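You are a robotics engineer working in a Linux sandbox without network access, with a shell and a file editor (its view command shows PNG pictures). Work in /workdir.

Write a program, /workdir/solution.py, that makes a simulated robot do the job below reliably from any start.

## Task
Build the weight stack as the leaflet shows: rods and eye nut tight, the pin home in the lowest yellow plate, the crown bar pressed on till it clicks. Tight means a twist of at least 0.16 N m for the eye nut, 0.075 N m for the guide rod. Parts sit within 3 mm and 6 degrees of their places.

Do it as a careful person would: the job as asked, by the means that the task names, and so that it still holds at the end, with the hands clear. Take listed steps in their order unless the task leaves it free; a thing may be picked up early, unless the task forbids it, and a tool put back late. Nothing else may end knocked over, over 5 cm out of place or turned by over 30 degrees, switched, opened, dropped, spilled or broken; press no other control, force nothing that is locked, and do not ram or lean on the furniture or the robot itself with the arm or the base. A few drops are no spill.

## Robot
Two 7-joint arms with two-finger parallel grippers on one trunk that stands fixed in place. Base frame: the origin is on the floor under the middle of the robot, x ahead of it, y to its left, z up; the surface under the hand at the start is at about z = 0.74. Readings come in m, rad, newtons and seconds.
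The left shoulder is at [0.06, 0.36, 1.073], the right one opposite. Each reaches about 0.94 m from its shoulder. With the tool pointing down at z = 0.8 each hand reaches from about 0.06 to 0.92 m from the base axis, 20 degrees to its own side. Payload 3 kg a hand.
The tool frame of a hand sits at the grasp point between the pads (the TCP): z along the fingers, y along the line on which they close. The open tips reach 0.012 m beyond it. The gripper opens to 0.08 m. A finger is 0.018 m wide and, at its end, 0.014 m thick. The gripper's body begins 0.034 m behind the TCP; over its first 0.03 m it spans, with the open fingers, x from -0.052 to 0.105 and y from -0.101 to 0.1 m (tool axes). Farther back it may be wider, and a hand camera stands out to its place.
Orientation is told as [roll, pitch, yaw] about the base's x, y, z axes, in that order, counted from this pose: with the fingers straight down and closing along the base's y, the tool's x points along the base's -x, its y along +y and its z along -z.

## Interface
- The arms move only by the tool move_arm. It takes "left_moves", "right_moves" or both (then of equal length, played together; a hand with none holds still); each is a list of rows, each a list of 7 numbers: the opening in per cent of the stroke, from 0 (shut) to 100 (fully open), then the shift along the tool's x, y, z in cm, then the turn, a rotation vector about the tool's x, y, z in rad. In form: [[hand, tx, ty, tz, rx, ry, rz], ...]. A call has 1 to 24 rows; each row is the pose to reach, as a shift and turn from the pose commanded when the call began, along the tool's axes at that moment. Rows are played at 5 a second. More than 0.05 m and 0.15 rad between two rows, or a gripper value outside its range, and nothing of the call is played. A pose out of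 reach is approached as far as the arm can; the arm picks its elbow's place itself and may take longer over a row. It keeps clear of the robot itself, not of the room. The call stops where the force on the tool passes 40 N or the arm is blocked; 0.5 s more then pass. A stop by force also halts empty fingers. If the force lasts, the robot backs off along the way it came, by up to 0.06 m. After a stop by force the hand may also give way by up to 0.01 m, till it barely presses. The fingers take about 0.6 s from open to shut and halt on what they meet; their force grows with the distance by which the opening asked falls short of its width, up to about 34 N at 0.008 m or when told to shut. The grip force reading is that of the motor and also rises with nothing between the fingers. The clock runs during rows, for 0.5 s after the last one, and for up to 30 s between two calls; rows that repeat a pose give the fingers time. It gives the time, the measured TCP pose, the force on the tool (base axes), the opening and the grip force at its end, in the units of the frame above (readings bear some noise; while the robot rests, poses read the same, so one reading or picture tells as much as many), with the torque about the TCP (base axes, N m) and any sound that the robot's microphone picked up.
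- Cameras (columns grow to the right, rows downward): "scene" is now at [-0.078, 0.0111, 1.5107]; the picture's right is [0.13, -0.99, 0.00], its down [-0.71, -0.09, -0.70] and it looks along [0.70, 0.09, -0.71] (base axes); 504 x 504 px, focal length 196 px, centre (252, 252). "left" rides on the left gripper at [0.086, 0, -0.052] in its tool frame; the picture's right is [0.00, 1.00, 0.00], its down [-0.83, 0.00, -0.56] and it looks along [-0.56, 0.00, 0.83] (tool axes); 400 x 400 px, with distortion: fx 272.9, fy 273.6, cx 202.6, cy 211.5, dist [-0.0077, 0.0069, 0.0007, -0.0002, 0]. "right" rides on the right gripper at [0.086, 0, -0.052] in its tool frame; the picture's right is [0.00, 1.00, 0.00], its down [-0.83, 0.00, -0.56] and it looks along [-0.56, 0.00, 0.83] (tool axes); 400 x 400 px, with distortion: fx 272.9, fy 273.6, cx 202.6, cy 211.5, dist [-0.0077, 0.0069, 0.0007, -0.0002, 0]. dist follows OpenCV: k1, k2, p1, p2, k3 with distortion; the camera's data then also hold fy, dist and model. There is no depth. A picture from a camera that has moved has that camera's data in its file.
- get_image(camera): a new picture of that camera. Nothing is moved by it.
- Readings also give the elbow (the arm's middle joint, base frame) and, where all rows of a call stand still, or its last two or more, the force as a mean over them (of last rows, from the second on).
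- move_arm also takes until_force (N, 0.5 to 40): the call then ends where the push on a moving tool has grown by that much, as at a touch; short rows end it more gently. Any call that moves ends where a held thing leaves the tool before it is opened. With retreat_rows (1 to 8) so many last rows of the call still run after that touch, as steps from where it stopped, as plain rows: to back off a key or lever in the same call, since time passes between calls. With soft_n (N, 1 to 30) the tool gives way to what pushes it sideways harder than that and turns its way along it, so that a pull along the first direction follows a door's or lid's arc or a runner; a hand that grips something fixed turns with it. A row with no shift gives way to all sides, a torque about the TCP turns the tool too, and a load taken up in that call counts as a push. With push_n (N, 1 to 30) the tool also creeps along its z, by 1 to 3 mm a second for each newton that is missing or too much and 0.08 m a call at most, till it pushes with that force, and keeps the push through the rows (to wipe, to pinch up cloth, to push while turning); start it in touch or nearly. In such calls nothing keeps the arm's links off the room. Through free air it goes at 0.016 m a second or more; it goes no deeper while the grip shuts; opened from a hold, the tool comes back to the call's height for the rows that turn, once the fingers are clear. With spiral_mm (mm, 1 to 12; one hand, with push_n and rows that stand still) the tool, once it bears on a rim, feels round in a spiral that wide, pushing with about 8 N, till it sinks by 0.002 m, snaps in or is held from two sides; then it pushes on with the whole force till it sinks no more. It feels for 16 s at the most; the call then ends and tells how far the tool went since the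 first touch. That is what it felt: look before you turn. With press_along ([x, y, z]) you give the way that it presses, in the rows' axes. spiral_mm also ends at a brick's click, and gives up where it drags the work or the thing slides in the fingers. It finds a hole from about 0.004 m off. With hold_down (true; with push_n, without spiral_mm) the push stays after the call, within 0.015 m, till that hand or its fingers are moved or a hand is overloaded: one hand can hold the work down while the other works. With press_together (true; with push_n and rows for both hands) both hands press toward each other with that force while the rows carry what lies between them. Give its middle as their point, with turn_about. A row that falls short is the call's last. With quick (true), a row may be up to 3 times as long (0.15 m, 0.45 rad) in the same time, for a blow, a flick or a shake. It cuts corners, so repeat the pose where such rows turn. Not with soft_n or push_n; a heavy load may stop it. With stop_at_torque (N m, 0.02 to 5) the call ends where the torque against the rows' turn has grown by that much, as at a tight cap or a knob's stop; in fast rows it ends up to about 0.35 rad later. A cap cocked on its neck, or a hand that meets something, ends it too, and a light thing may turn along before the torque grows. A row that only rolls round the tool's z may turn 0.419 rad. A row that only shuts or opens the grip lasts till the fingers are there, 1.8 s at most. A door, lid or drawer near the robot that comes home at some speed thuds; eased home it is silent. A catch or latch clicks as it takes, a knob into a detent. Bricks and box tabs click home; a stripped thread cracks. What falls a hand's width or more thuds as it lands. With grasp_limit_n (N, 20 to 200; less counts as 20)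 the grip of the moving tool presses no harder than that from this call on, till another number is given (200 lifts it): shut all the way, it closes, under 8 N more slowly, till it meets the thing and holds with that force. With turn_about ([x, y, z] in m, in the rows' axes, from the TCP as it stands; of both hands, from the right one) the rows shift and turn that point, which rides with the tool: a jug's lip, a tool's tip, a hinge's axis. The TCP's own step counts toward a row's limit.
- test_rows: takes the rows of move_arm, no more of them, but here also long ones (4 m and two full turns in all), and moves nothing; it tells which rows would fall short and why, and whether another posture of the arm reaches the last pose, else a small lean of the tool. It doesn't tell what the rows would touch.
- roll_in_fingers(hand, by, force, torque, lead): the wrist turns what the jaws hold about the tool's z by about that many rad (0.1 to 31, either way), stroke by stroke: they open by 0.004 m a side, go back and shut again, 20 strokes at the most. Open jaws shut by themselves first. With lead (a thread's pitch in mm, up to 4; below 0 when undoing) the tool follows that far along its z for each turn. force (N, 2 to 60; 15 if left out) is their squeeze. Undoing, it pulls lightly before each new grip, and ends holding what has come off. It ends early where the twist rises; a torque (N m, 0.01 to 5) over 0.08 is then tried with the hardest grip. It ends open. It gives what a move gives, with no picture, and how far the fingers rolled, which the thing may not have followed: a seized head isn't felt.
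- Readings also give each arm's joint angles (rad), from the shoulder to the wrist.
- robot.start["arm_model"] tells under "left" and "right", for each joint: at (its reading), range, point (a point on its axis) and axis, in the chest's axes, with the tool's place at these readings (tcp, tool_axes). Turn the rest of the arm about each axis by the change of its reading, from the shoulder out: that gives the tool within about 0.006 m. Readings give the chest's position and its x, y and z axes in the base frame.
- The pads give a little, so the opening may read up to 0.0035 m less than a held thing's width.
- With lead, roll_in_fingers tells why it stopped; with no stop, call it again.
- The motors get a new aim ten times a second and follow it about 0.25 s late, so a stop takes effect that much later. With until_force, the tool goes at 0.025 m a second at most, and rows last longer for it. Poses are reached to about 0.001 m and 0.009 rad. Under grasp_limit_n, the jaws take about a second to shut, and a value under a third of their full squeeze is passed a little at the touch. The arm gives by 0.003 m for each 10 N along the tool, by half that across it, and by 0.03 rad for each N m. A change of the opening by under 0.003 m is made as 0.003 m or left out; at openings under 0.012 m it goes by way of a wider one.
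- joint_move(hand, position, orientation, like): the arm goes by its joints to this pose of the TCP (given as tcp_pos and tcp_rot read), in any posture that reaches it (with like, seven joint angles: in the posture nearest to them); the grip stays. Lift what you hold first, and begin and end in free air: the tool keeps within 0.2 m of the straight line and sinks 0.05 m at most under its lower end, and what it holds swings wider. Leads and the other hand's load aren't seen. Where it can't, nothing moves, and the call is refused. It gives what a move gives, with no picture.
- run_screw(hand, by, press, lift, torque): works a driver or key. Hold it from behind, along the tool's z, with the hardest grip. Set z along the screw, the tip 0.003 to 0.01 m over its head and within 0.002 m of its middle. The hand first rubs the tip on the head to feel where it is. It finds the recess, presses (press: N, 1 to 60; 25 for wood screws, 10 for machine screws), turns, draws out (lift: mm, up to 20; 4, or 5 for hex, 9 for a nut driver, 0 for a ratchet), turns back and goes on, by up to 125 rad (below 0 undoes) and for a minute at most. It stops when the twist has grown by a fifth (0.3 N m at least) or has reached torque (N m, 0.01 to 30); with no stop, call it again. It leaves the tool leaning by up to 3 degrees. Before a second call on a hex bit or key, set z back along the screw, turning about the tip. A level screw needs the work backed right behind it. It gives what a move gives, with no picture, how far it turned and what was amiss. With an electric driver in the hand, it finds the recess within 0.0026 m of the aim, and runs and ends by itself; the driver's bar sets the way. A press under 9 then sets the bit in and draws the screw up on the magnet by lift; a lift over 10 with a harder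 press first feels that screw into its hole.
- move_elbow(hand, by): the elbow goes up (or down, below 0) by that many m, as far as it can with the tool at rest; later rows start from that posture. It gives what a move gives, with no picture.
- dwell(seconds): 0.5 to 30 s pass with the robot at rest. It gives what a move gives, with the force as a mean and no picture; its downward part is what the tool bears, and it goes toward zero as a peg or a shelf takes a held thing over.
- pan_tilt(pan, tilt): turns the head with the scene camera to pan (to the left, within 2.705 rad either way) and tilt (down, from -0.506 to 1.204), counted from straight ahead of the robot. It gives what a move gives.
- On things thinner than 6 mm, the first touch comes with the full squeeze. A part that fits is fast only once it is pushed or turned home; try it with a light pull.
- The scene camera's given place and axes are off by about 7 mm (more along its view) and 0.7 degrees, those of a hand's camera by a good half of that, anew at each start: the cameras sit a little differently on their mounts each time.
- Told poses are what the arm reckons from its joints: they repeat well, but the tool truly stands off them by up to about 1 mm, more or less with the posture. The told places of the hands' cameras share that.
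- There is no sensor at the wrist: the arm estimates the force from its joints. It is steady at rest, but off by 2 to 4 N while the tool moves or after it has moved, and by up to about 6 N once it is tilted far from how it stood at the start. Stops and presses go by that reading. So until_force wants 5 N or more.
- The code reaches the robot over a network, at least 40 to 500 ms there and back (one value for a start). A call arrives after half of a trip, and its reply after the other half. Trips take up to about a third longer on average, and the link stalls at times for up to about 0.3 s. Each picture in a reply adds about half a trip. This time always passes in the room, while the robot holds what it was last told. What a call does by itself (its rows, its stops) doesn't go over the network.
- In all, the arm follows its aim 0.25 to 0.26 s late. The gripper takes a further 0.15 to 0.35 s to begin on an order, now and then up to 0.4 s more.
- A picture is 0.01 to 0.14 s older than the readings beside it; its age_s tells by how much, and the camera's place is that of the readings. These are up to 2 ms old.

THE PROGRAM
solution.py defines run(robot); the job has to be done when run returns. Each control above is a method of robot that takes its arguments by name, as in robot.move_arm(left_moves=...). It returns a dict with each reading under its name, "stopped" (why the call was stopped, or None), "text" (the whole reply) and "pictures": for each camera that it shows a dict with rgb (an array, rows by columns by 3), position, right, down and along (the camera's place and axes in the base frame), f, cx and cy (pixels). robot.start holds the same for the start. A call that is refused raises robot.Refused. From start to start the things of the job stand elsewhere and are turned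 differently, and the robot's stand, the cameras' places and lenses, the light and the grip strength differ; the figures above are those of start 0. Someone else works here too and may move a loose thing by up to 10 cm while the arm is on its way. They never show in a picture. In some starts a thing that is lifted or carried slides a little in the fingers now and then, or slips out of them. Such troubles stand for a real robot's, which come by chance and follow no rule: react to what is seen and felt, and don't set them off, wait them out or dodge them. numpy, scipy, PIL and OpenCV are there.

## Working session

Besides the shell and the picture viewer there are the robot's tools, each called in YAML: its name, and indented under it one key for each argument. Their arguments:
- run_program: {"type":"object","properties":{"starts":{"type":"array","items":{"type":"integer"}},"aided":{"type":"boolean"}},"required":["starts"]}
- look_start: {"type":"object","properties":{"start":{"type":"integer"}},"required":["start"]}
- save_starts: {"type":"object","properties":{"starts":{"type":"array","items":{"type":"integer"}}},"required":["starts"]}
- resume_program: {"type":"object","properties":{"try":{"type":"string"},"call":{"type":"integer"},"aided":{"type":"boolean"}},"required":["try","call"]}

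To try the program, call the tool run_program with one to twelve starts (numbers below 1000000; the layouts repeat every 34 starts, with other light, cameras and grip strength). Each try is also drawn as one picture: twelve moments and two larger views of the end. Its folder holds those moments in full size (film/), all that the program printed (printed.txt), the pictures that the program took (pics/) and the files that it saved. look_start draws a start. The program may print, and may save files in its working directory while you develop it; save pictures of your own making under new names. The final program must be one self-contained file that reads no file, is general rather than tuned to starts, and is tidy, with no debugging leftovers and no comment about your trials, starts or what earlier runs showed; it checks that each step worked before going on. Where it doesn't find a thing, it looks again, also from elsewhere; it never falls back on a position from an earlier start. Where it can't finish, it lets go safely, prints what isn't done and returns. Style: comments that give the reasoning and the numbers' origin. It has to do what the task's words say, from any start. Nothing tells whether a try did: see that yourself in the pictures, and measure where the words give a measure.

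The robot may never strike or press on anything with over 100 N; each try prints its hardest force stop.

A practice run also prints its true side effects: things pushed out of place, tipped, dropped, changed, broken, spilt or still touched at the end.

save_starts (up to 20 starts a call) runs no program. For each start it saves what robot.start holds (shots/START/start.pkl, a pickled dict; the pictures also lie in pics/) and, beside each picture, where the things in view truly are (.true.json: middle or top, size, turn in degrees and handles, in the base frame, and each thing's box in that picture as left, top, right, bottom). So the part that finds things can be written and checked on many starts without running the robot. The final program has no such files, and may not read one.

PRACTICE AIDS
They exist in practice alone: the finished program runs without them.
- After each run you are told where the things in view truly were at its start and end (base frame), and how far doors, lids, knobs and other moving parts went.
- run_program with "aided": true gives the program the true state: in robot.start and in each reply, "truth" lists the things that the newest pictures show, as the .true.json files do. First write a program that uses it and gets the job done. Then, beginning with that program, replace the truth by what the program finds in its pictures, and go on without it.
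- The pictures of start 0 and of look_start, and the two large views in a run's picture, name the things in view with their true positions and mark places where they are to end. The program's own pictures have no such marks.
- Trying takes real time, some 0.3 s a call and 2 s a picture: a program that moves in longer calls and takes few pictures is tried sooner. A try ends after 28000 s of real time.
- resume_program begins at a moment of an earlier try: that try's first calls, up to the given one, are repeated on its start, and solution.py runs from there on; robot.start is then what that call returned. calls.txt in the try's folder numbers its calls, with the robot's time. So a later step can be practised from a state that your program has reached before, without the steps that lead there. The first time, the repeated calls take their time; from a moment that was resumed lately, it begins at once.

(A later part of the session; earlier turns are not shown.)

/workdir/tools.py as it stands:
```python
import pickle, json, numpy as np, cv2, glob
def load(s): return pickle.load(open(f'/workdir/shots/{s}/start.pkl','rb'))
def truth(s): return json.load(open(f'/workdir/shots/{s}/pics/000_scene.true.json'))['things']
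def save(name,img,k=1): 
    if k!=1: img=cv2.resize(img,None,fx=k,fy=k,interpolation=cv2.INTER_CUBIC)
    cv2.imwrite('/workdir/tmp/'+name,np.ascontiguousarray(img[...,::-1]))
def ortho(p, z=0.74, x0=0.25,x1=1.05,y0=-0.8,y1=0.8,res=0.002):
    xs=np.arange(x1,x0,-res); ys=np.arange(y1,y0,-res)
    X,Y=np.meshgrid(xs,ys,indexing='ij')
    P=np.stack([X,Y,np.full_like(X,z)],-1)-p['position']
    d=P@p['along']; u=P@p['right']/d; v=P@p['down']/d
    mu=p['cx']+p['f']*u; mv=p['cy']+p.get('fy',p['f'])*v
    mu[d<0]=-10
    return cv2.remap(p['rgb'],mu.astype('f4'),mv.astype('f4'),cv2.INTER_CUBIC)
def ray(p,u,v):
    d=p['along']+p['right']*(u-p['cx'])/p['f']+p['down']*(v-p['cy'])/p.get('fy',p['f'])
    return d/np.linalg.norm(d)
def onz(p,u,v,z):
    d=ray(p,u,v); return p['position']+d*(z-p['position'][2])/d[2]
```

```bash
cd /workdir; cat src/i_bench.py src/j_handling.py
```

```text
# ----------------------------------------------------------------------------------------------
# The bench: getting about, and knowing where things are
# ----------------------------------------------------------------------------------------------
class Hopeless(Exception):
    """The job cannot go on."""


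def camera_pose(target, distance, zenith, yaw):
    """The tool pose whose camera shows the target a little below the middle, away from the fingers."""
    ahead = rot(yaw * EZ) @ EX
    eye = target + distance * (np.cos(zenith) * EZ - np.sin(zenith) * ahead)
    return frame(eye, np.sin(zenith + 0.1) * ahead - np.cos(zenith + 0.1) * EZ, cross(EZ, ahead)) @ inv(MOUNT)


class Bench:
    def __init__(self, robot):
        self.robot = robot
        self.left, self.right = self.arms = [Arm(robot, "left"), Arm(robot, "right")]
        self.things, self.table, self.base = [], AREA, None
        self.latest = None  # the newest picture of the stack

    def other(self, arm):
        return self.right if arm is self.left else self.left

    def all(self, *kinds):
        return [t for t in self.things if t.kind in kinds]

    def loose(self, *kinds):
        return [t for t in self.all(*kinds or KINDS) if not t.built]

    def around(self, *but):
        """All that stands or lies anywhere, but for these things and what the hands hold."""
        return [t for t in self.things if t not in but and all(t is not arm.thing for arm in self.arms)]

    def fixed(self):
        return [t for t in self.around() if t.built or t.kind not in KINDS]

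    def space(self, arm, *but):
        others = [] if self.other(arm) in but else [self.other(arm)]
        return Space(arm, self.around(*but) + others, max(arm.opening, arm.grip), arm.load)

    # ---- getting about

    def reach(self, arm, targets, twists=(0,), but=()):
        """Travel to the first of the targets to which there is a clear way; None if there is none."""
        space = self.space(arm, *but)
        for T in targets:
            if arm.chain.stretch(T) > 1 or space.hand(T) < 0:
                continue
            for q in arm.chain.postures(T, twists):
                way = space.route(arm.q, q) if space.clearance(q) >= 0 else None
                if way is not None:
                    arm.play(thinned(arm.aim, way + [T]) + [T])
                    return T
        return None

    def travel(self, arm, *targets, **options):
        T = self.reach(arm, targets, **options)
        if T is None:
            raise Trouble(f"no clear way for the {arm.side} arm")
        return T

    def park(self, *arms):
        """High up before its own shoulder a hand is out of the way of everything."""
        for arm in arms:
            home = tool_pose((0.38, arm.sign * 0.42, 1.08))
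            if apart(arm.aim, home) > 0.01:
                arm.leave()
                self.travel(arm, home)
                arm.raise_elbow()

    def look_at(self, arm, target, distance, zeniths, yaws, solids=(), through=()):
        """A picture of the target from the first of these directions with a clear sight, or None."""
        solids = list(solids) + solids_of(t for t in self.around() if t.top > target[2] + 0.02 and t not in through
                                          and min(s.distance(target) for s in t.solids()) > 0.01)

        def clear(T):
            eye = (T @ MOUNT)[:3, 3]
            return not any(s.hides(eye, target[None], 0.004)[0] for s in solids)

        arm.grip = arm.grip if arm.thing else STROKE
        poses = (camera_pose(target, distance * k, z, y) for k in (1, 1.35) for y in yaws for z in zeniths)
        return None if self.reach(arm, filter(clear, poses)) is None else arm.look()

    def nearer(self, p):
        return min((arm for arm in self.arms if not arm.thing), key=lambda arm: norm(p - arm.chain.points[1]))

    def look_round(self, p, distance, count):
        """Pictures of the place p from a few sides."""
        arm = self.nearer(p)
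        self.park(self.other(arm))
        outward = np.arctan2(*(p - arm.chain.points[1])[1::-1])
        views = [self.look_at(arm, p, distance, (0.55, 0.3, 0.8), outward + np.array(turns))
                 for turns in ((0, 0.3, -0.3), (-0.9, -1.3, -0.6), (0.9, 1.3, 0.6))[:count]]
        return [v for v in views if v]

    # ---- knowing where things are

    def overview(self, ahead=0.0):
        """Pictures of all that the hands can reach, in two rows, from above the tallest thing."""
        views = []
        for arm, ys in ((self.left, (0.66, 0.47, 0.28, 0.09)), (self.right, (-0.54, -0.39, -0.24, -0.07))):
            self.park(*self.arms)
            arm.grip, own = STROKE, []
            for x, pitch, row in ((0.49, 0.3, ys), (0.73, 0.15, ys[::-1])):
                for y in np.array(row) + ahead:
                    drawn_in = 0.25 * max(0, abs(y - arm.sign * 0.36) - 0.15)
                    arm.go(tool_pose((x - drawn_in, y, 1.07), 0, pitch), hold=2)
                    own.append(arm.look())
            arm.wood = wood_tint(own) if arm.wood is None else arm.wood
            for view in own:
                view.wood, view.arm = arm.wood, arm
            views += own
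        self.park(*self.arms)
        return views

    def calibrate_cameras(self, base):
        """Learn each camera's mount on the base plate, and make both arms agree on where that is."""
        middle, found = base[:3, 3], []
        for arm in self.arms:
            over, views = tool_pose((middle[0] - 0.1, middle[1], 1.08)), []
            arm.go(over)
            for yaw, zenith, distance in ((0, 0.3, 0.3), (-1.6, 0.55, 0.26), (-0.9, 0.9, 0.3),
                                          (0, 0.75, 0.22), (0.5, 0.3, 0.26), (1.0, 0.75, 0.28)):
                T = camera_pose(middle, distance, zenith, yaw * arm.sign)
                if arm.chain.postures(T):
                    arm.go(T, hold=2)
                    views.append(arm.look())
            arm.go(over)
            self.park(arm)
            found.append(calibrate(views, base))
        if any(f is None or f[1].share < 0.7 for f in found):
            return None
        common = between(found[0][1].T, found[1][1].T, 0.5)
        for arm, (fix, own) in zip(self.arms, found):
            arm.fix, arm.bias = fix, common[:3, 3] - own.T[:3, 3]
            arm.T, arm.aim = pose(arm.bias) @ arm.T, pose(arm.bias) @ arm.aim
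        return common

    def survey(self):
        for arm in self.arms:
            arm.go(shift(z=1.08 - arm.T[2, 3]) @ arm.T)
        views = []
        for aside in (0, -0.07, 0.06):
            views += self.overview(aside)
            if self.base is None:
                rough = find_base(views)
                T = None if rough is None else self.calibrate_cameras(rough)
                if T is None:
                    continue
                self.base = Thing("base", BASE, T)
                for view in views:
                    view.cam = pose(view.arm.bias) @ view.told @ view.arm.fix
            stand = find_fixture(views, FULL_STAND, 0.143, (0.130, 0.036))
            holder = find_fixture(views, FULL_HOLDER, 0.060, (0.100, 0.036))
            if stand is not None and holder is not None:
                break
        else:
            raise Hopeless("the base plate, the rods or the head plate cannot be found")
        self.things = [self.base, Thing("stand", STAND, stand), Thing("head", HEAD, stand @ PERCHED),
                       Thing("holder", HOLDER, holder)] + [Thing("rod", ROD, holder @ T) for T in RACKED]
        parts = find_loose(views, [k for k in KINDS.values() if k.part is not NUT], self.things)
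        self.table, clutter = find_clutter(views, self.things + parts)
        self.things += parts + clutter
        # The kit's own share of the table ends a little beyond its two fixtures.
        self.kit = (self.table[0] + 0.02, self.table[1] - 0.06, stand[1, 3] - 0.13, self.table[3] - 0.02)
        self.things += find_loose(views, [KINDS["nut"]], self.things, self.kit)

    def missing(self):
        return [k for k in KINDS.values() if len(self.all(k.name)) < k.count]

    def resurvey(self, aside=0.0):
        """Forget where the loose parts were, and find them afresh."""
        views = self.overview(aside)
        self.things = [t for t in self.things if t not in self.loose()]
        self.restock(views, self.kit)

    def restock(self, views, area):
        for kind in self.missing():
            found = find_loose(views, [kind], self.around(), area)
            self.things += found[:kind.count - len(self.all(kind.name))]

    def seek(self, thing):
        """The part is not where it was: look round that place, then over the whole table."""
        if thing.kind not in KINDS:
            thing.T = thing.resting
            return
        self.things.remove(thing)
        p, count = np.append(thing.p[:2], TABLE), len(self.all(thing.kind))
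        views = self.look_round(p, 0.3, 2)
        self.restock(views, (p[0] - 0.2, min(p[0] + 0.2, self.kit[1]), max(p[1] - 0.2, self.kit[2]), p[1] + 0.2))
        if len(self.all(thing.kind)) == count:
            self.resurvey()

    def confirm(self, thing, views):
        """Put the part's pose right from near pictures; False if they do not show it there."""
        solids = solids_of(t for t in self.around(thing) if norm(t.p - thing.p) < 0.3)
        if thing.part is NUT:
            f = nut_near(views, apply(thing.T, 0.015 * EZ), solids)
        else:
            T = search(thing.part, thing.T, views[0], {0: span(0.005, MM), 1: span(0.005, MM)}, solids)[0]
            f = max((close_fit(thing.part, P, views, KINDS[thing.kind].unknown, 0.002, solids) for P in (thing.T, T)),
                    key=lambda f: f.share)
        LOG("confirm", thing.kind, f.share, (f.T[:3, 3] - thing.p) * 1000)
        latest = Match(thing.part, f.T, views[-1], 1.5, solids)
        if f.share < (0.4 if thing.part is NUT else 0.5) or latest.hits < 0.25 * latest.total:
            return False
        thing.T = f.T
        return True
# ----------------------------------------------------------------------------------------------
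# Fetching parts
# ----------------------------------------------------------------------------------------------
class Handling(Bench):
    def come_over(self, thing, grip):
        """Bring the hand over the grip and look. Returns the grip's pose as the part truly lies."""
        arm, was = grip.arm, thing.T
        # Polished steel needs pictures from several sides, and an awkward grip may face away.
        views = self.look_round(thing.p, 0.18, 2) if thing.part is NUT or not grip.fitting else []
        self.park(self.other(arm))
        arm.grip = grip.opening
        self.travel(arm, shift(z=HOVER) @ grip.T)
        if not self.confirm(thing, views + [arm.look()]):
            self.seek(thing)
            return None
        G = (pose(thing.p - was[:3, 3]) if thing.part is BUFFER else thing.T @ inv(was)) @ grip.T
        space = self.space(arm, thing)
        above = space.straight(arm.q, shift(z=HOVER) @ G, -0.002)
        if apart(G, grip.T) > 0.03 or above is None or space.straight(above, G, -0.002) is None:
            return None
        arm.settle(shift(z=HOVER) @ G, 0.6 * MM)
        return G

    def pick(self, thing, grip):
        """Lift the part by that grip. False if it lay elsewhere, so that the plan is void."""
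        arm, kind = grip.arm, KINDS[thing.kind]
        G = self.come_over(thing, grip)
        if G is None:
            return False
        arm.way_out, thing.resting = arm.aim, thing.T
        if not arm.feel(shift(z=-HOVER) @ arm.aim, 9) and arm.T[2, 3] > G[2, 3] + 0.002:
            raise Trouble(f"the fingers met something beside the {thing.kind}")
        arm.take(thing, kind.squeeze)
        arm.held[1, 3] = 0
        arm.check_hold()
        arm.leave()
        arm.check_hold()
        return True

    def finished_bench(self):
        """The things that will be in the way once the stack stands."""
        stack = [Thing("rod", ROD, self.base.T @ T) for T in ROD_PLACES]
        stack.append(Thing("stack", Clutter([box((0.13, 0.036, 0.15), (0, 0, 0.084))]), self.base.T))
        return [t for t in self.fixed() if t.kind != "rod"] + stack

    def handy(self, thing, things):
        return plan_grip(self.arms, [g for g in grips(thing) if g.fitting], things + [thing], False) is not None

    def free_places(self, thing):
        """Poses on the table where the part would be in nobody's way, the nearest first."""
        others, base = self.around(thing), self.base.p
        points = np.vstack([t.points() for t in others])
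        rest = flat(0, 0, thing.resting[2, 3]) @ pose(R=thing.resting[:3, :3])
        rest = turn(z=-yaw_of(rest)) @ rest
        places, wide = [], 0.1 * (thing.part is HEAD)
        for x, y in itertools.product(np.arange(max(self.kit[0] + 0.06, 0.33), base[0] + 0.1, 0.025),
                                      np.arange(self.kit[2], self.kit[3] - 0.06, 0.025)):
            # The lanes beside the base and before its middle are left to the hands that build.
            beside = abs(x - base[0]) < 0.1 + wide and abs(y - base[1]) < 0.25 + 3 * wide
            lane = beside or x > base[0] - 0.17 - 2 * wide and abs(y - base[1]) < 0.08 + wide
            places.append((np.hypot(x - thing.p[0], y - thing.p[1]) + lane + 0.5 * max(0, x - base[0] + 0.1), x, y))
        for _, x, y in sorted(places):
            near = points[np.hypot(points[:, 0] - x, points[:, 1] - y) < 0.13 + wide]
            for yaw in np.array([0, 4, 1, -1, 3, 5, 2, -2]) * np.pi / 4:
                T = flat(x, y, 0, yaw) @ rest
                if all((s.moved(T).distance(near[:, :3]) - near[:, 3]).min(initial=1) > 0.028 for s in thing.bulk):
                    yield T

    def put_aside(self, arm):
        """Lay down what the hand holds where it can be taken again with the right grip."""
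        thing, later = arm.thing, self.finished_bench()
        later += [t for t in self.around() if t in self.loose()]
        if thing.part is HEAD:  # the camera's end up
            thing.resting = shift(z=TABLE) @ TRIPOD @ turn(z=np.pi * (arm.held[0, 0] > 0))
        empty = Space(arm, self.around(), min(STROKE, arm.opening + 0.012))
        for T in itertools.islice(self.free_places(thing), 400):
            G = T @ inv(arm.held)
            if empty.hand(G) < -0.002 or not any(empty.clearance(q) > -0.002 for q in arm.chain.postures(G)):
                continue
            if (thing.part is HEAD or self.handy(thing.at(T), later)) and self.reach(arm, [shift(z=HOVER) @ G]) is not None:
                arm.way_out = arm.aim
                if arm.feel(G, 7) or arm.T[2, 3] < G[2, 3] + 0.006:
                    LOG("put aside", thing.kind, T[:3, 3], yaw_of(T), arm.T[2, 3] - G[2, 3])
                    arm.release(empty.opening)
                    thing.T = T
                    return arm.leave()
                arm.leave()
        raise Trouble(f"no place to lay down the {thing.kind}")

    def drag(self, thing, press, path):
        """Draw the part along the table under a fingertip: rubber on steel grips better than steel on wood."""
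        arm = press.arm
        P = self.come_over(thing, press)
        if P is None:
            return
        arm.way_out = arm.aim
        LOG("drag", thing.kind, arm.side, thing.p, path[-1][1][:3, 3], press.opening, press.T[:3, 2])
        if arm.feel(shift(z=0.004) @ P, 7) and arm.feel(shift(z=-0.006) @ P, 5, 0.0015):
            raise Trouble(f"the fingertip missed the {thing.kind}")
        start, poses = arm.aim, []
        for tool, _ in path:
            poses += ramp(poses[-1] if poses else start, pose(tool[:3, 3] - press.T[:3, 3]) @ start, 0.005)
        arm.way_out = None
        try:
            arm.play(poses + poses[-1:], push_n=8, press_along=[float(v) for v in -start[2, :3]])
        finally:
            arm.by(HOVER * EZ)
        thing.T = path[-1][1]
        self.seek(thing)

    def shift_part(self, thing, depth=0):
        """One move that makes the part easier to take. False if there is none."""
        grip = plan_grip(self.arms, grips(thing), self.around())
        if grip:
            if self.pick(thing, grip):
                self.put_aside(grip.arm)
            return True
        neighbours = sorted((t for t in self.loose() if t is not thing), key=lambda t: norm(t.p - thing.p))
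        grip = plan_grip(self.arms, grips(thing), self.fixed() + [thing])
        if grip and depth < 2:
            for t in neighbours:
                if Space(grip.arm, [t], grip.opening).hand(grip.T) < 0 and self.shift_part(t, depth + 1):
                    return True
        plan = plan_drag(self.arms, thing, self.around(thing), self.table)
        if (plan is None or not plan[2]) and depth < 2:
            free = plan_drag(self.arms, thing, self.fixed(), self.table)
            for t in neighbours if free else []:
                points = t.points()[:, :3]
                if any(s.distance(points).min() < 0.012 for _, T in free[1] for s in thing.at(T).solids()):
                    if self.shift_part(t, depth + 1):
                        return True
        if plan:
            self.drag(thing, *plan[:2])
        return plan is not None

    def clear_site(self):
        """Move away now those parts near the base that the stack would shut in."""
        passed = []
        for _ in range(30):
            later = self.finished_bench()
            shut_in = [t for t in self.loose() if t not in passed and abs(t.p[1] - self.base.p[1]) < 0.29]
            for thing in sorted(shut_in, key=lambda t: t.p[0]):
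                if self.handy(thing, later) or not self.shift_part(thing):
                    passed.append(thing)
                else:
                    break
            else:
                return

    def take_upright(self, kind):
        """Draw a rod out of its holder, or take the head plate, so that its long end hangs from the hand."""
        thing = min(self.loose(kind), key=lambda t: norm(t.p - self.base.p))
        # 24 mm down the rod the hand's body still clears the top of the other one.
        at, opening, lift = (-0.024, 0.035, 0.075) if kind == "rod" else (0.004, 0.05, 0.15)
        ways = [Grip(thing.T @ pose(at * EZ, rot(a * EZ) @ DOWN), (opening,), 0, True) for a in (0, np.pi)]
        grip = plan_grip(self.arms, ways, self.around())
        if grip is None:
            raise Hopeless(f"the {kind} cannot be reached")
        arm, views = grip.arm, []
        self.park(self.other(arm))
        arm.grip = opening
        for y in (-0.04, 0.04):
            self.travel(arm, shift(z=0.07) @ grip.T @ shift(y=y))
            views.append(arm.look())
        ground = flat(*thing.p[:2], TABLE)
        beside = [t for t in self.loose("holder", "stand", "rod") if t is not thing and norm((t.p - thing.p)[:2]) < 0.07]
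        f = close_fit(Group(*[(t.part, inv(ground) @ t.T) for t in beside + [thing]]), ground, views, ON_TABLE, 0.003)
        own = close_fit(thing.part, f.T @ inv(ground) @ thing.T, views, [0.002] * 3 + [0.01, 0.01, 0.05], 0.002,
                        solids_of(beside))
        LOG("fixture", kind, f.share, own.share, (own.T[:3, 3] - thing.p) * 1000, rotvec(inv(thing.T) @ own.T))
        if own.share < 0.45:
            raise Trouble(f"the {kind} is not seen where it stood")
        G = pose(own.T[:3, 3], rot(rotvec(own.T @ inv(thing.T)) * EZ)) @ pose(-thing.p) @ grip.T
        thing.resting, thing.T = thing.T, own.T
        arm.settle(shift(z=HOVER) @ G, 0.5 * MM)
        arm.way_out = arm.aim
        if not arm.feel(shift(z=-HOVER) @ arm.aim, 9):
            raise Trouble(f"the fingers met something beside the {kind}")
        arm.take(thing)
        arm.check_hold()
        arm.leave(shift(z=lift) @ arm.aim)
        arm.check_hold()
        return arm

    def set_head_aside(self, parts):
        """In its stand the head plate bars the way to what lies far behind it."""
        for head in self.loose("head"):
            if head.T[2, 2] > 0.9 and any(norm((t.p - head.p)[:2]) < 0.25 for t in parts):
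                self.put_aside(self.take_upright("head"))
                return True
        return False

    def fetch(self, kind):
        """The arm that now holds a part of this kind, by a grip fit for building it in."""
        for arm in self.arms:
            if arm.thing and arm.thing.kind == kind:
                return arm
        if kind not in KINDS:
            return self.take_upright(kind)
        fruitless = 0
        for _ in range(14):
            parts = sorted(self.loose(kind), key=lambda t: norm(t.p - self.base.p))
            for thing in parts:
                grip = plan_grip(self.arms, [g for g in grips(thing) if g.fitting], self.around())
                if grip:
                    if self.pick(thing, grip):
                        return grip.arm
                    break
            else:
                if not any(self.shift_part(thing) for thing in parts) and not self.set_head_aside(parts):
                    if fruitless == 2:
                        break
                    self.resurvey((-0.07, 0.06)[fruitless])
                    fruitless += 1
        raise Hopeless(f"no {kind} can be " + ("reached" if self.loose(kind) else "found"))
```

```bash
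cd /workdir; cat src/k_fitting.py; cat dbg.py dev.py sim.py
```

```text
# ----------------------------------------------------------------------------------------------
# Lining a held part up with its place, and seeing whether it got there
# ----------------------------------------------------------------------------------------------
class Fitting(Handling):
    def built(self, *kinds):
        return [t for t in self.things if t.built and (not kinds or t.kind in kinds)]

    def anchor(self, views, marks, near, hidden_by=()):
        """Move the views together so that they show the marks just where these are known to be.

        What is then measured in them is relative to the marks, and free of the arm's own error.
        """
        pivot = pose(near)
        group = Group(*[(t.part, inv(pivot) @ t.T) for t in marks])
        solids = solids_of(t for t in self.built() if all(t.T is not m.T for m in marks)) + list(hidden_by)
        f = close_fit(group, pivot, views, [0.002] * 3 + [0.002, 0.002, 0.01], 0.003, solids)
        LOG("anchor", f.share, f.count, (f.T[:3, 3] - near) * 1000, rotvec(f.T), f.spread[:3] * 1000)
        # The joints between plates of one colour do not show.
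        if f.share < (0.25 if marks[0].part is PLATE else 0.5):
            raise Trouble("the stack is not seen where it stood")
        for view in views:
            view.cam, view.tool = pivot @ inv(f.T) @ view.cam, pivot @ inv(f.T) @ view.tool

    def regard(self, arm, views):
        """Measure how the part sits in the hand. Between the pads it can slide and swing."""
        thing, G = arm.thing, arm.T
        in_hand, solids = Group((thing.part, arm.held)), solids_of(self.built())
        solids += [s.moved(G) for s in finger_solids(arm.opening)]
        slid = search(in_hand, G, views[0], {0: span(0.008, MM), 2: span(0.008, MM), 4: span(0.15, 0.03)}, solids)[0]
        f = max((close_fit(in_hand, P, views, (0.003, 0.001, 0.003, 0.01, 0.05, 0.01), 0.002, solids) for P in (G, slid)),
                key=lambda f: f.share)
        LOG("regard", thing.kind, f.share, f.count, (inv(G) @ f.T)[:3, 3] * 1000, rotvec(inv(G) @ f.T), f.spread[:3] * 1000, f.spread[3:])
        if f.share < 0.4:
            raise Trouble(f"the {thing.kind} is not seen in the hand")
        arm.held = inv(G) @ f.T @ arm.held

    def line_up(self, arm, marks, mouth, target, distance, zeniths):
        """Measure the held part against the marks: by its own hand's camera, and by the other's from across."""
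        helper, hand = self.other(arm), arm.solids()
        load, views = [s.moved(arm.T) for s in arm.load], [arm.look()]
        self.anchor(views, marks, mouth, load)
        view = self.look_at(helper, target, distance, zeniths, -helper.sign * np.array([1.2, 1.0, 1.9, 0.8, 1.4]), hand)
        if view:
            self.anchor([view], marks, mouth, hand + load)
            views.insert(0, view)
        self.regard(arm, views)
        self.park(helper)

    def sink(self, arm, G, way=-EZ, force=6):
        """Move the held part along `way` until the tool is as far as G. At a rim, feel round for the hole."""
        for _ in range(3):
            if arm.feel(pose(way * ((G[:3, 3] - arm.aim[:3, 3]) @ way)) @ arm.aim, force, 0.003):
                return
            if (G[:3, 3] - arm.T[:3, 3]) @ way < MM:
                return
            LOG("caught", arm.thing.kind, arm.T[:3, 3] - G[:3, 3], arm.force)
            arm.play([arm.aim] * 2, push_n=7, spiral_mm=3, press_along=[float(v) for v in way @ arm.aim[:3, :3]])
        raise Trouble(f"the {arm.thing.kind} does not find its hole")

    def grasp(self, arm, thing, G, opening, away):
        """Shut the jaws on a part that is in the stack already, coming from `away`."""
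        arm.grip = opening
        if apart(arm.aim, G) > 0.08:
            arm.leave()
            self.travel(arm, pose(away) @ G)
        arm.way_out = pose(away) @ G
        if not arm.feel(G, 8):
            raise Trouble(f"the fingers met something beside the {thing.kind}")
        arm.take(thing)
        arm.check_hold()

    def inspect(self, arm, goal, yaw):
        """A picture of that place in the stack, from before it and to one side."""
        self.park(self.other(arm))
        height = goal[2, 3] - self.base.p[2]
        view = self.look_at(arm, goal[:3, 3] - 0.35 * height * EZ, 0.17 + 0.5 * height, (1.0, 0.8, 0.6),
                            arm.sign * (yaw + np.array([0, 0.3, -0.3, 0.6])), through=self.built())
        if view is None:
            raise Trouble("no clear view of the stack")
        return view

    def locate(self, thing, goal, view):
        """The part's pose at its place or on the way in, as the picture shows it; None if it does not."""
        solids = solids_of(self.built())
        self.anchor([view], [self.base] + self.built("rod"), goal[:3, 3], thing.at(goal).solids())
        # Its hole or its rods leave the part one way to go, so a single picture tells how far it is.
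        if thing.part is PIN:  # part way in, its knob droops
            ways = {0: np.arange(-0.034, MM, 0.002), 2: np.arange(-0.008, MM, 0.002), 4: np.arange(-0.2, 0.01, 0.05)}
            play = (0.003, 0.5 * MM, 0.7 * MM, 0, 0.05, 0.02)
        else:
            ways = {2: np.arange(0, 0.013 if thing.part in (ROD, NUT) else ROD_PLACES[0][2, 3] + self.base.p[2] - goal[2, 3], MM)}
            play = (0.4 * MM, 0.4 * MM, 0.003, 0.01, 0.02, 0.1 if thing.part is NUT else 0.01)
        starts = [goal @ turn(z=a) for a in np.arange(0, np.pi, 0.2 if thing.part is NUT else 4)]
        fits = [close_fit(thing.part, T, [view], play, 0.002, solids)
                for T in [thing.T] + [search(thing.part, T, view, ways, solids)[0] for T in starts]]
        f = fits[0] if fits[0].share > 0.7 else max(fits, key=lambda f: f.share)
        LOG("locate", thing.kind, f.share, f.count, (inv(goal) @ f.T)[:3, 3] * 1000, rotvec(inv(goal) @ f.T), f.spread[:3] * 1000, fits[0].share)
        return f.T if f.share > 0.5 else None

    def sits(self, arm, thing, goal, view=None):
        """Whether the part is seen at its place. In doubt, look again from two more sides."""
        seen, way = None, goal[:3, 0] if thing.part is PIN else -EZ
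        for yaw in [None] * (view is not None) + [-0.6, 0.4]:
            self.latest = view if yaw is None else self.inspect(arm, goal, yaw)
            T = self.locate(thing, goal, self.latest)
            if T is not None and (goal[:3, 3] - T[:3, 3]) @ way < 2 * MM:
                thing.T = pose(goal[:3, 3], T[:3, :3]) if thing.part is NUT else goal
                return True
            seen = seen if T is None else T
        thing.T, thing.entered = (thing.T, False) if seen is None else (seen, True)
        return False

import pickle, time, traceback, glob, os
np.set_printoptions(precision=4,suppress=True,linewidth=250)
class Counting:
    def __init__(s,r): s.r=r; s.n=0; s.t=0; s.last_move=0; s.start=r.start; s.Refused=r.Refused; s.truth=None
    def __getattr__(s,k):
        f=getattr(s.r,k)
        def g(**kw):
            s.n+=1; out=f(**kw); s.t=out.get('t',s.t)
            if k!='get_image': s.last_move=s.n
            t=out['text']
            if out.get('stopped') or k=='roll_in_fingers' or any(w in t for w in('out of reach','leant','blocked','heard','went since')):
                ex=[l for l in t.split('\n') if not l.startswith(('left_','right_','chest','head','t:')) and 'joints allow' not in l]
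                LOG('   !!',k,' | '.join(ex).replace("the force on the tool changed by as much as was asked; the commanded pose now lies on the row's line, as far along as the tool got",'touch')[:330])
            if 'passed its limit' in t and RESUME: raise KeyError('force stop')
            return out
        return g
ROBOT=None; LOGF=None
def LOG(*a):
    global LOGF
    if ROBOT is None: return print(*a)
    if LOGF is None: LOGF=open('log.txt','a')
    f=lambda x: np.array2string(np.asarray(x),precision=4 if np.abs(x).max()<.3 else 3 if np.abs(x).max()<1.5 else 1,suppress_small=True) if isinstance(x,np.ndarray) and x.size else f'{x:.4g}' if isinstance(x,float) else str(x)
    LOGF.write(f'[{ROBOT.n} {ROBOT.t:.0f}s v{NV[0]-1}] '+' '.join(map(f,a))+'\n'); LOGF.flush()
NV=[0]
_look=Arm.look
def _dlook(s):
    v=_look(s); d={k:x for k,x in v.__dict__.items() if k in('told','cam','tool','opening','f','c','dist','size','wood')}
    d|={'side':s.side,'T':s.T,'rgb':v.rgb,'classes':None,'held':s.held if s.thing else None,'kind':s.thing and s.thing.kind}
    pickle.dump(d,open(f'v{NV[0]:03d}.pkl','wb')); NV[0]+=1; return v
Arm.look=_dlook
PARTS=dict(base=BASE,head=HEAD,stand=STAND,holder=HOLDER,rod=ROD)|{k:v.part for k,v in KINDS.items()}
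def dump_things(things): return [(t.kind,t.T,t.built,[(s.T,s.half,s.round) for s in t.part.solids] if t.kind in('clutter','wall') else None) for t in things]
def load_things(L):
    out=[]
    for k,T,b,so in L:
        t=Thing(k,Clutter([Solid(*x) for x in so]) if so else PARTS[k],T); t.built=t.entered=b; out.append(t)
    return out
def checkpoint(b,k):
    for a in b.arms: a.play([a.aim])
    d=dict(step=k,call=ROBOT.n,things=dump_things(b.things),table=b.table,kit=b.kit,start=START,arms=[dict(fix=a.fix,bias=a.bias,wood=a.wood,grip=a.grip,aim=a.aim) for a in b.arms])
    pickle.dump(d,open(f'ck{k+2:02d}.pkl','wb')); LOG('=== checkpoint',k+2,'call',ROBOT.n,'cpu %.0f'%time.process_time(),'q3',b.left.q[2],b.right.q[2])
def restore(robot,path):
    global START
    d=pickle.load(open(path,'rb')); START=d['start']; now=robot.start
    robot.start=dict(START)|{k:v for k,v in now.items() if k!='arm_model'}
    b=Builder(robot); robot.n=d['call']
    b.things=load_things(d['things']); b.base=b.all('base')[0]; b.table,b.kit=d['table'],d['kit']
    for a,x in zip(b.arms,d['arms']): a.__dict__.update(x); a.read(now)
    return b,d['step']
def run(robot):
    global ROBOT,START
    ROBOT=Counting(robot)
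    try:
        if RESUME: b,k0=restore(ROBOT,RESUME)
        else:
            START={k:v for k,v in robot.start.items() if k not in('pictures','truth')}
            b=Builder(ROBOT); b.survey(); k0=-1
            LOG('found',[(t.kind,*map(float,t.p[:2].round(3))) for t in b.things],'missing',[k.name for k in b.missing()],'bias',b.left.bias*1000)
            checkpoint(b,-1)
        if 'exp' in globals():
            for a in b.arms: a.aim=a.T; a.grip=a.opening
            k0=exp(b)
        if k0<0: b.prepare(); k0=0; checkpoint(b,0)
        for k,s in enumerate(b.plan()):
            if k>=k0 and k<STOP: LOG('--- step',k,s[0]); b.step(*s); (k>15 and b.keep_pin_home()); checkpoint(b,k+1)
        b.park(*b.arms); print('done',ROBOT.n,'calls',ROBOT.t,'s')
    except Exception as e:
        LOG(traceback.format_exc()); print('FAILED',repr(e)[:200])
import glob,pickle,json,sys,time
for _f in sorted(glob.glob('/workdir/src/*.py')): exec(compile(open(_f).read(),_f,'exec'))
from tools import load,truth,save
np.set_printoptions(precision=4,suppress=True,linewidth=170)
def draw(view,items,k=3,crop=None,solids=()):
    im=cv2.resize(view.rgb,None,fx=k,fy=k,interpolation=cv2.INTER_CUBIC); al=[]
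    for part,T in items:
        e=visible_edges(part,T,view,solids)
        if not len(e): continue
        uv=view.project(apply(T,e[:,:3])); al.append(uv)
        for u in (uv+.5)*k-.5: cv2.circle(im,(int(u[0]*16),int(u[1]*16)),16,(255,0,255),-1,cv2.LINE_AA,4)
    if crop and al:
        uv=np.vstack(al); c=(uv.min(0)+uv.max(0))/2*k; h=max(np.ptp(uv,axis=0).max()*k/2+12*k,20*k)
        M=np.array([[crop/2/h,0,crop/2-c[0]*crop/2/h],[0,crop/2/h,crop/2-c[1]*crop/2/h]])
        im=cv2.warpAffine(im,M,(crop,crop),flags=cv2.INTER_LINEAR)
    elif crop: im=cv2.resize(im,(crop,crop))
    return np.ascontiguousarray(im[::-1,::-1])
def grid(ims,cols):
    ims=list(ims)
    while len(ims)%cols: ims.append(ims[0]*0)
    return np.vstack([np.hstack(ims[i:i+cols]) for i in range(0,len(ims),cols)])
def metric(view,o,u,v,hu,hv,px=480):
    """picture of the plane through o spanned by u (right), v (up), with 5 mm ticks"""
    res=2*max(hu,hv)/px
    a=np.arange(px)*res-max(hu,hv); U,V=np.meshgrid(a,-a)
    uv=view.project(np.array(o)+U[...,None]*u+V[...,None]*v).astype('f4')
    im=cv2.remap(view.rgb,uv[...,0],uv[...,1],cv2.INTER_CUBIC)
    for i in range(-20,21):
        for j in range(-20,21):
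            cv2.circle(im,(int(px/2+i*.005/res),int(px/2+j*.005/res)),2 if i%2==0 and j%2==0 else 1,(0,255,255) if i and j else (255,0,255),-1)
    return im
def axial(view,o,z,h,px=480):
    z=unit(z); u=unit(np.cross(z,view.eye-np.array(o))); return metric(view,o,u,z,h,h,px)
def rview(run,k):
    if isinstance(run,int): run=glob.glob(f'/workdir/runs/{run:03d}_*')[0]
    d=pickle.load(open(f'{run}/v{k:03d}.pkl','rb')); v=View.__new__(View); v.__dict__.update(d); v.img=cv2.GaussianBlur(v.rgb.astype(np.float32),(0,0),0.6); return v
def survey(s):
    d=pickle.load(open(sorted(glob.glob(f'/workdir/runs/*_start{s}/survey.pkl'))[-1],'rb')); V=[]
    for tag,side,p,o in d['views']:
        p=dict(p); p['rgb']=cv2.imdecode(p['rgb'],1); v=View(p,o,np.zeros(3),np.eye(4)); v.tag,v.side=tag,side; V.append(v)
    return V,d['truth'],d['start']
def calibrated(s):
    V,tr,st=survey(s); cal=pickle.load(open('/workdir/tmp/cal.pkl','rb'))[s]
    for side in('left','right'):
        w=wood_tint([v for v in V[:16] if v.side==side])
        for v in V:
            if v.side==side: v.wood=w; v.cam=v.told@cal[side][0]
    return V,tr,st,cal
def tr_of(tr,k): return [x for x in tr if {'pin':'selector','nut':'eye nut','head':'head pl'}.get(k,k+' stack' if k in('red','yellow','green') else k) in x['name']]
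SURVEYS=(0,3,5,9,12,13,17,22,24,30,31,32)
_d=open('/workdir/dbg.py').read()
exec(_d[_d.index('PARTS=dict'):_d.index('def checkpoint')])
def LOG(*a): print(*a)
def ck(run,k):
    if isinstance(run,int): run=glob.glob(f'/workdir/runs/{run:03d}_*')[0]
    d=pickle.load(open(f'{run}/ck{k:02d}.pkl','rb'))
    class R: start=d['start']
    b=Builder(R); b.things=load_things(d['things']); b.base=b.all('base')[0]; b.table,b.kit=d['table'],d['kit']
    for a,x in zip(b.arms,d['arms']): a.__dict__.update(x); a.T=a.aim; a.q=(a.chain.postures(a.T) or [a.q])[0]
    return b
def held_of(v): return Thing(v.kind,PARTS[v.kind],v.T@v.held)
def dry(b):
    """arms that only pretend to move"""
    for a in b.arms:
        def play(poses,a=a,**o):
            for T in poses:
                q=a.chain.inverse(T,a.q)
                if q is None: raise Trouble('IK')
                a.q=q
            a.T=a.aim=poses[-1]; a.opening=a.grip if not a.thing else a.opening; return True
        a.play=play; a.look=lambda a=a: a.T@MOUNT
    return b
def R(n,s): return glob.glob(f'/workdir/runs/{n:03d}_start{s}')[0]
exec(open('/workdir/dev.py').read())
class FakeArm:
    def __init__(s,st,side):
        s.side=side; s.sign=1 if side=='left' else -1; s.chain=Chain(st,side); s.opening=s.grip=.08; s.load=[]
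        s.q=s.chain.postures(tool_pose((.38,s.sign*.42,1.08)))[0]; s.T=s.chain.forward(s.q)[0]
def layout(s):
    st=load(s); T=[]
    for c in('scene','left','right'): T+=json.load(open(f'/workdir/shots/{s}/pics/000_{c}.true.json'))['things']
    T=list({(x['name'],tuple(x['centre'])):x for x in T}.values()); h=np.array(tr_of(T,'head')[0]['centre']); b=h+(-.135,.355,0)
    W0,tb=pickle.load(open('/workdir/tmp/w0.pkl','rb')); d=shift(b[0]-.61,b[1]-.11)
    P=dict(base=BASE,head=HEAD,stand=STAND,holder=HOLDER,rod=ROD)
    W=[Thing(k,P.get(k) or Clutter([Solid(*x) for x in so]),d@t) for k,t,so in W0 if k not in KINDS]
    if s in SURVEYS: W+=[Thing(k,KINDS[k].part,t) for k,t,so in pickle.load(open(f'/workdir/tmp/w{s}.pkl','rb'))[0] if k in KINDS]
    else:
        for k in('red','yellow','green','buffer','pin'):
            for x in tr_of(T,k):
                t=flat(*x['centre'],np.radians(x['yaw']))
                if k=='pin': t=t@turn(z=np.pi/2)@shift(x=-.02)
                W.append(Thing(k,KINDS[k].part,t))
    return [FakeArm(st,'left'),FakeArm(st,'right')],W,np.array(tb)+np.repeat(d[:2,3],2)
def plan_view(W,k=1,mark=()):
    im=np.zeros((310*k,510*k,3),'u1')
    col=dict(red=(255,60,60),yellow=(255,255,0),green=(0,255,0),clutter=(255,0,255),nut=(0,255,255),pin=(80,80,255))
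    for t in W:
        for so in t.solids():
            c=(apply(so.T,CORNERS*so.half)[:,:2]-AREA[::2])/CELL*k; h=cv2.convexHull(c[:,::-1].round().astype('i4'))
            cv2.polylines(im,[h],True,col.get(t.kind,(255,160,0)),1)
            if t in mark: cv2.fillConvexPoly(im,h,(255,255,255))
    return np.ascontiguousarray(im[::-1,::-1])
```

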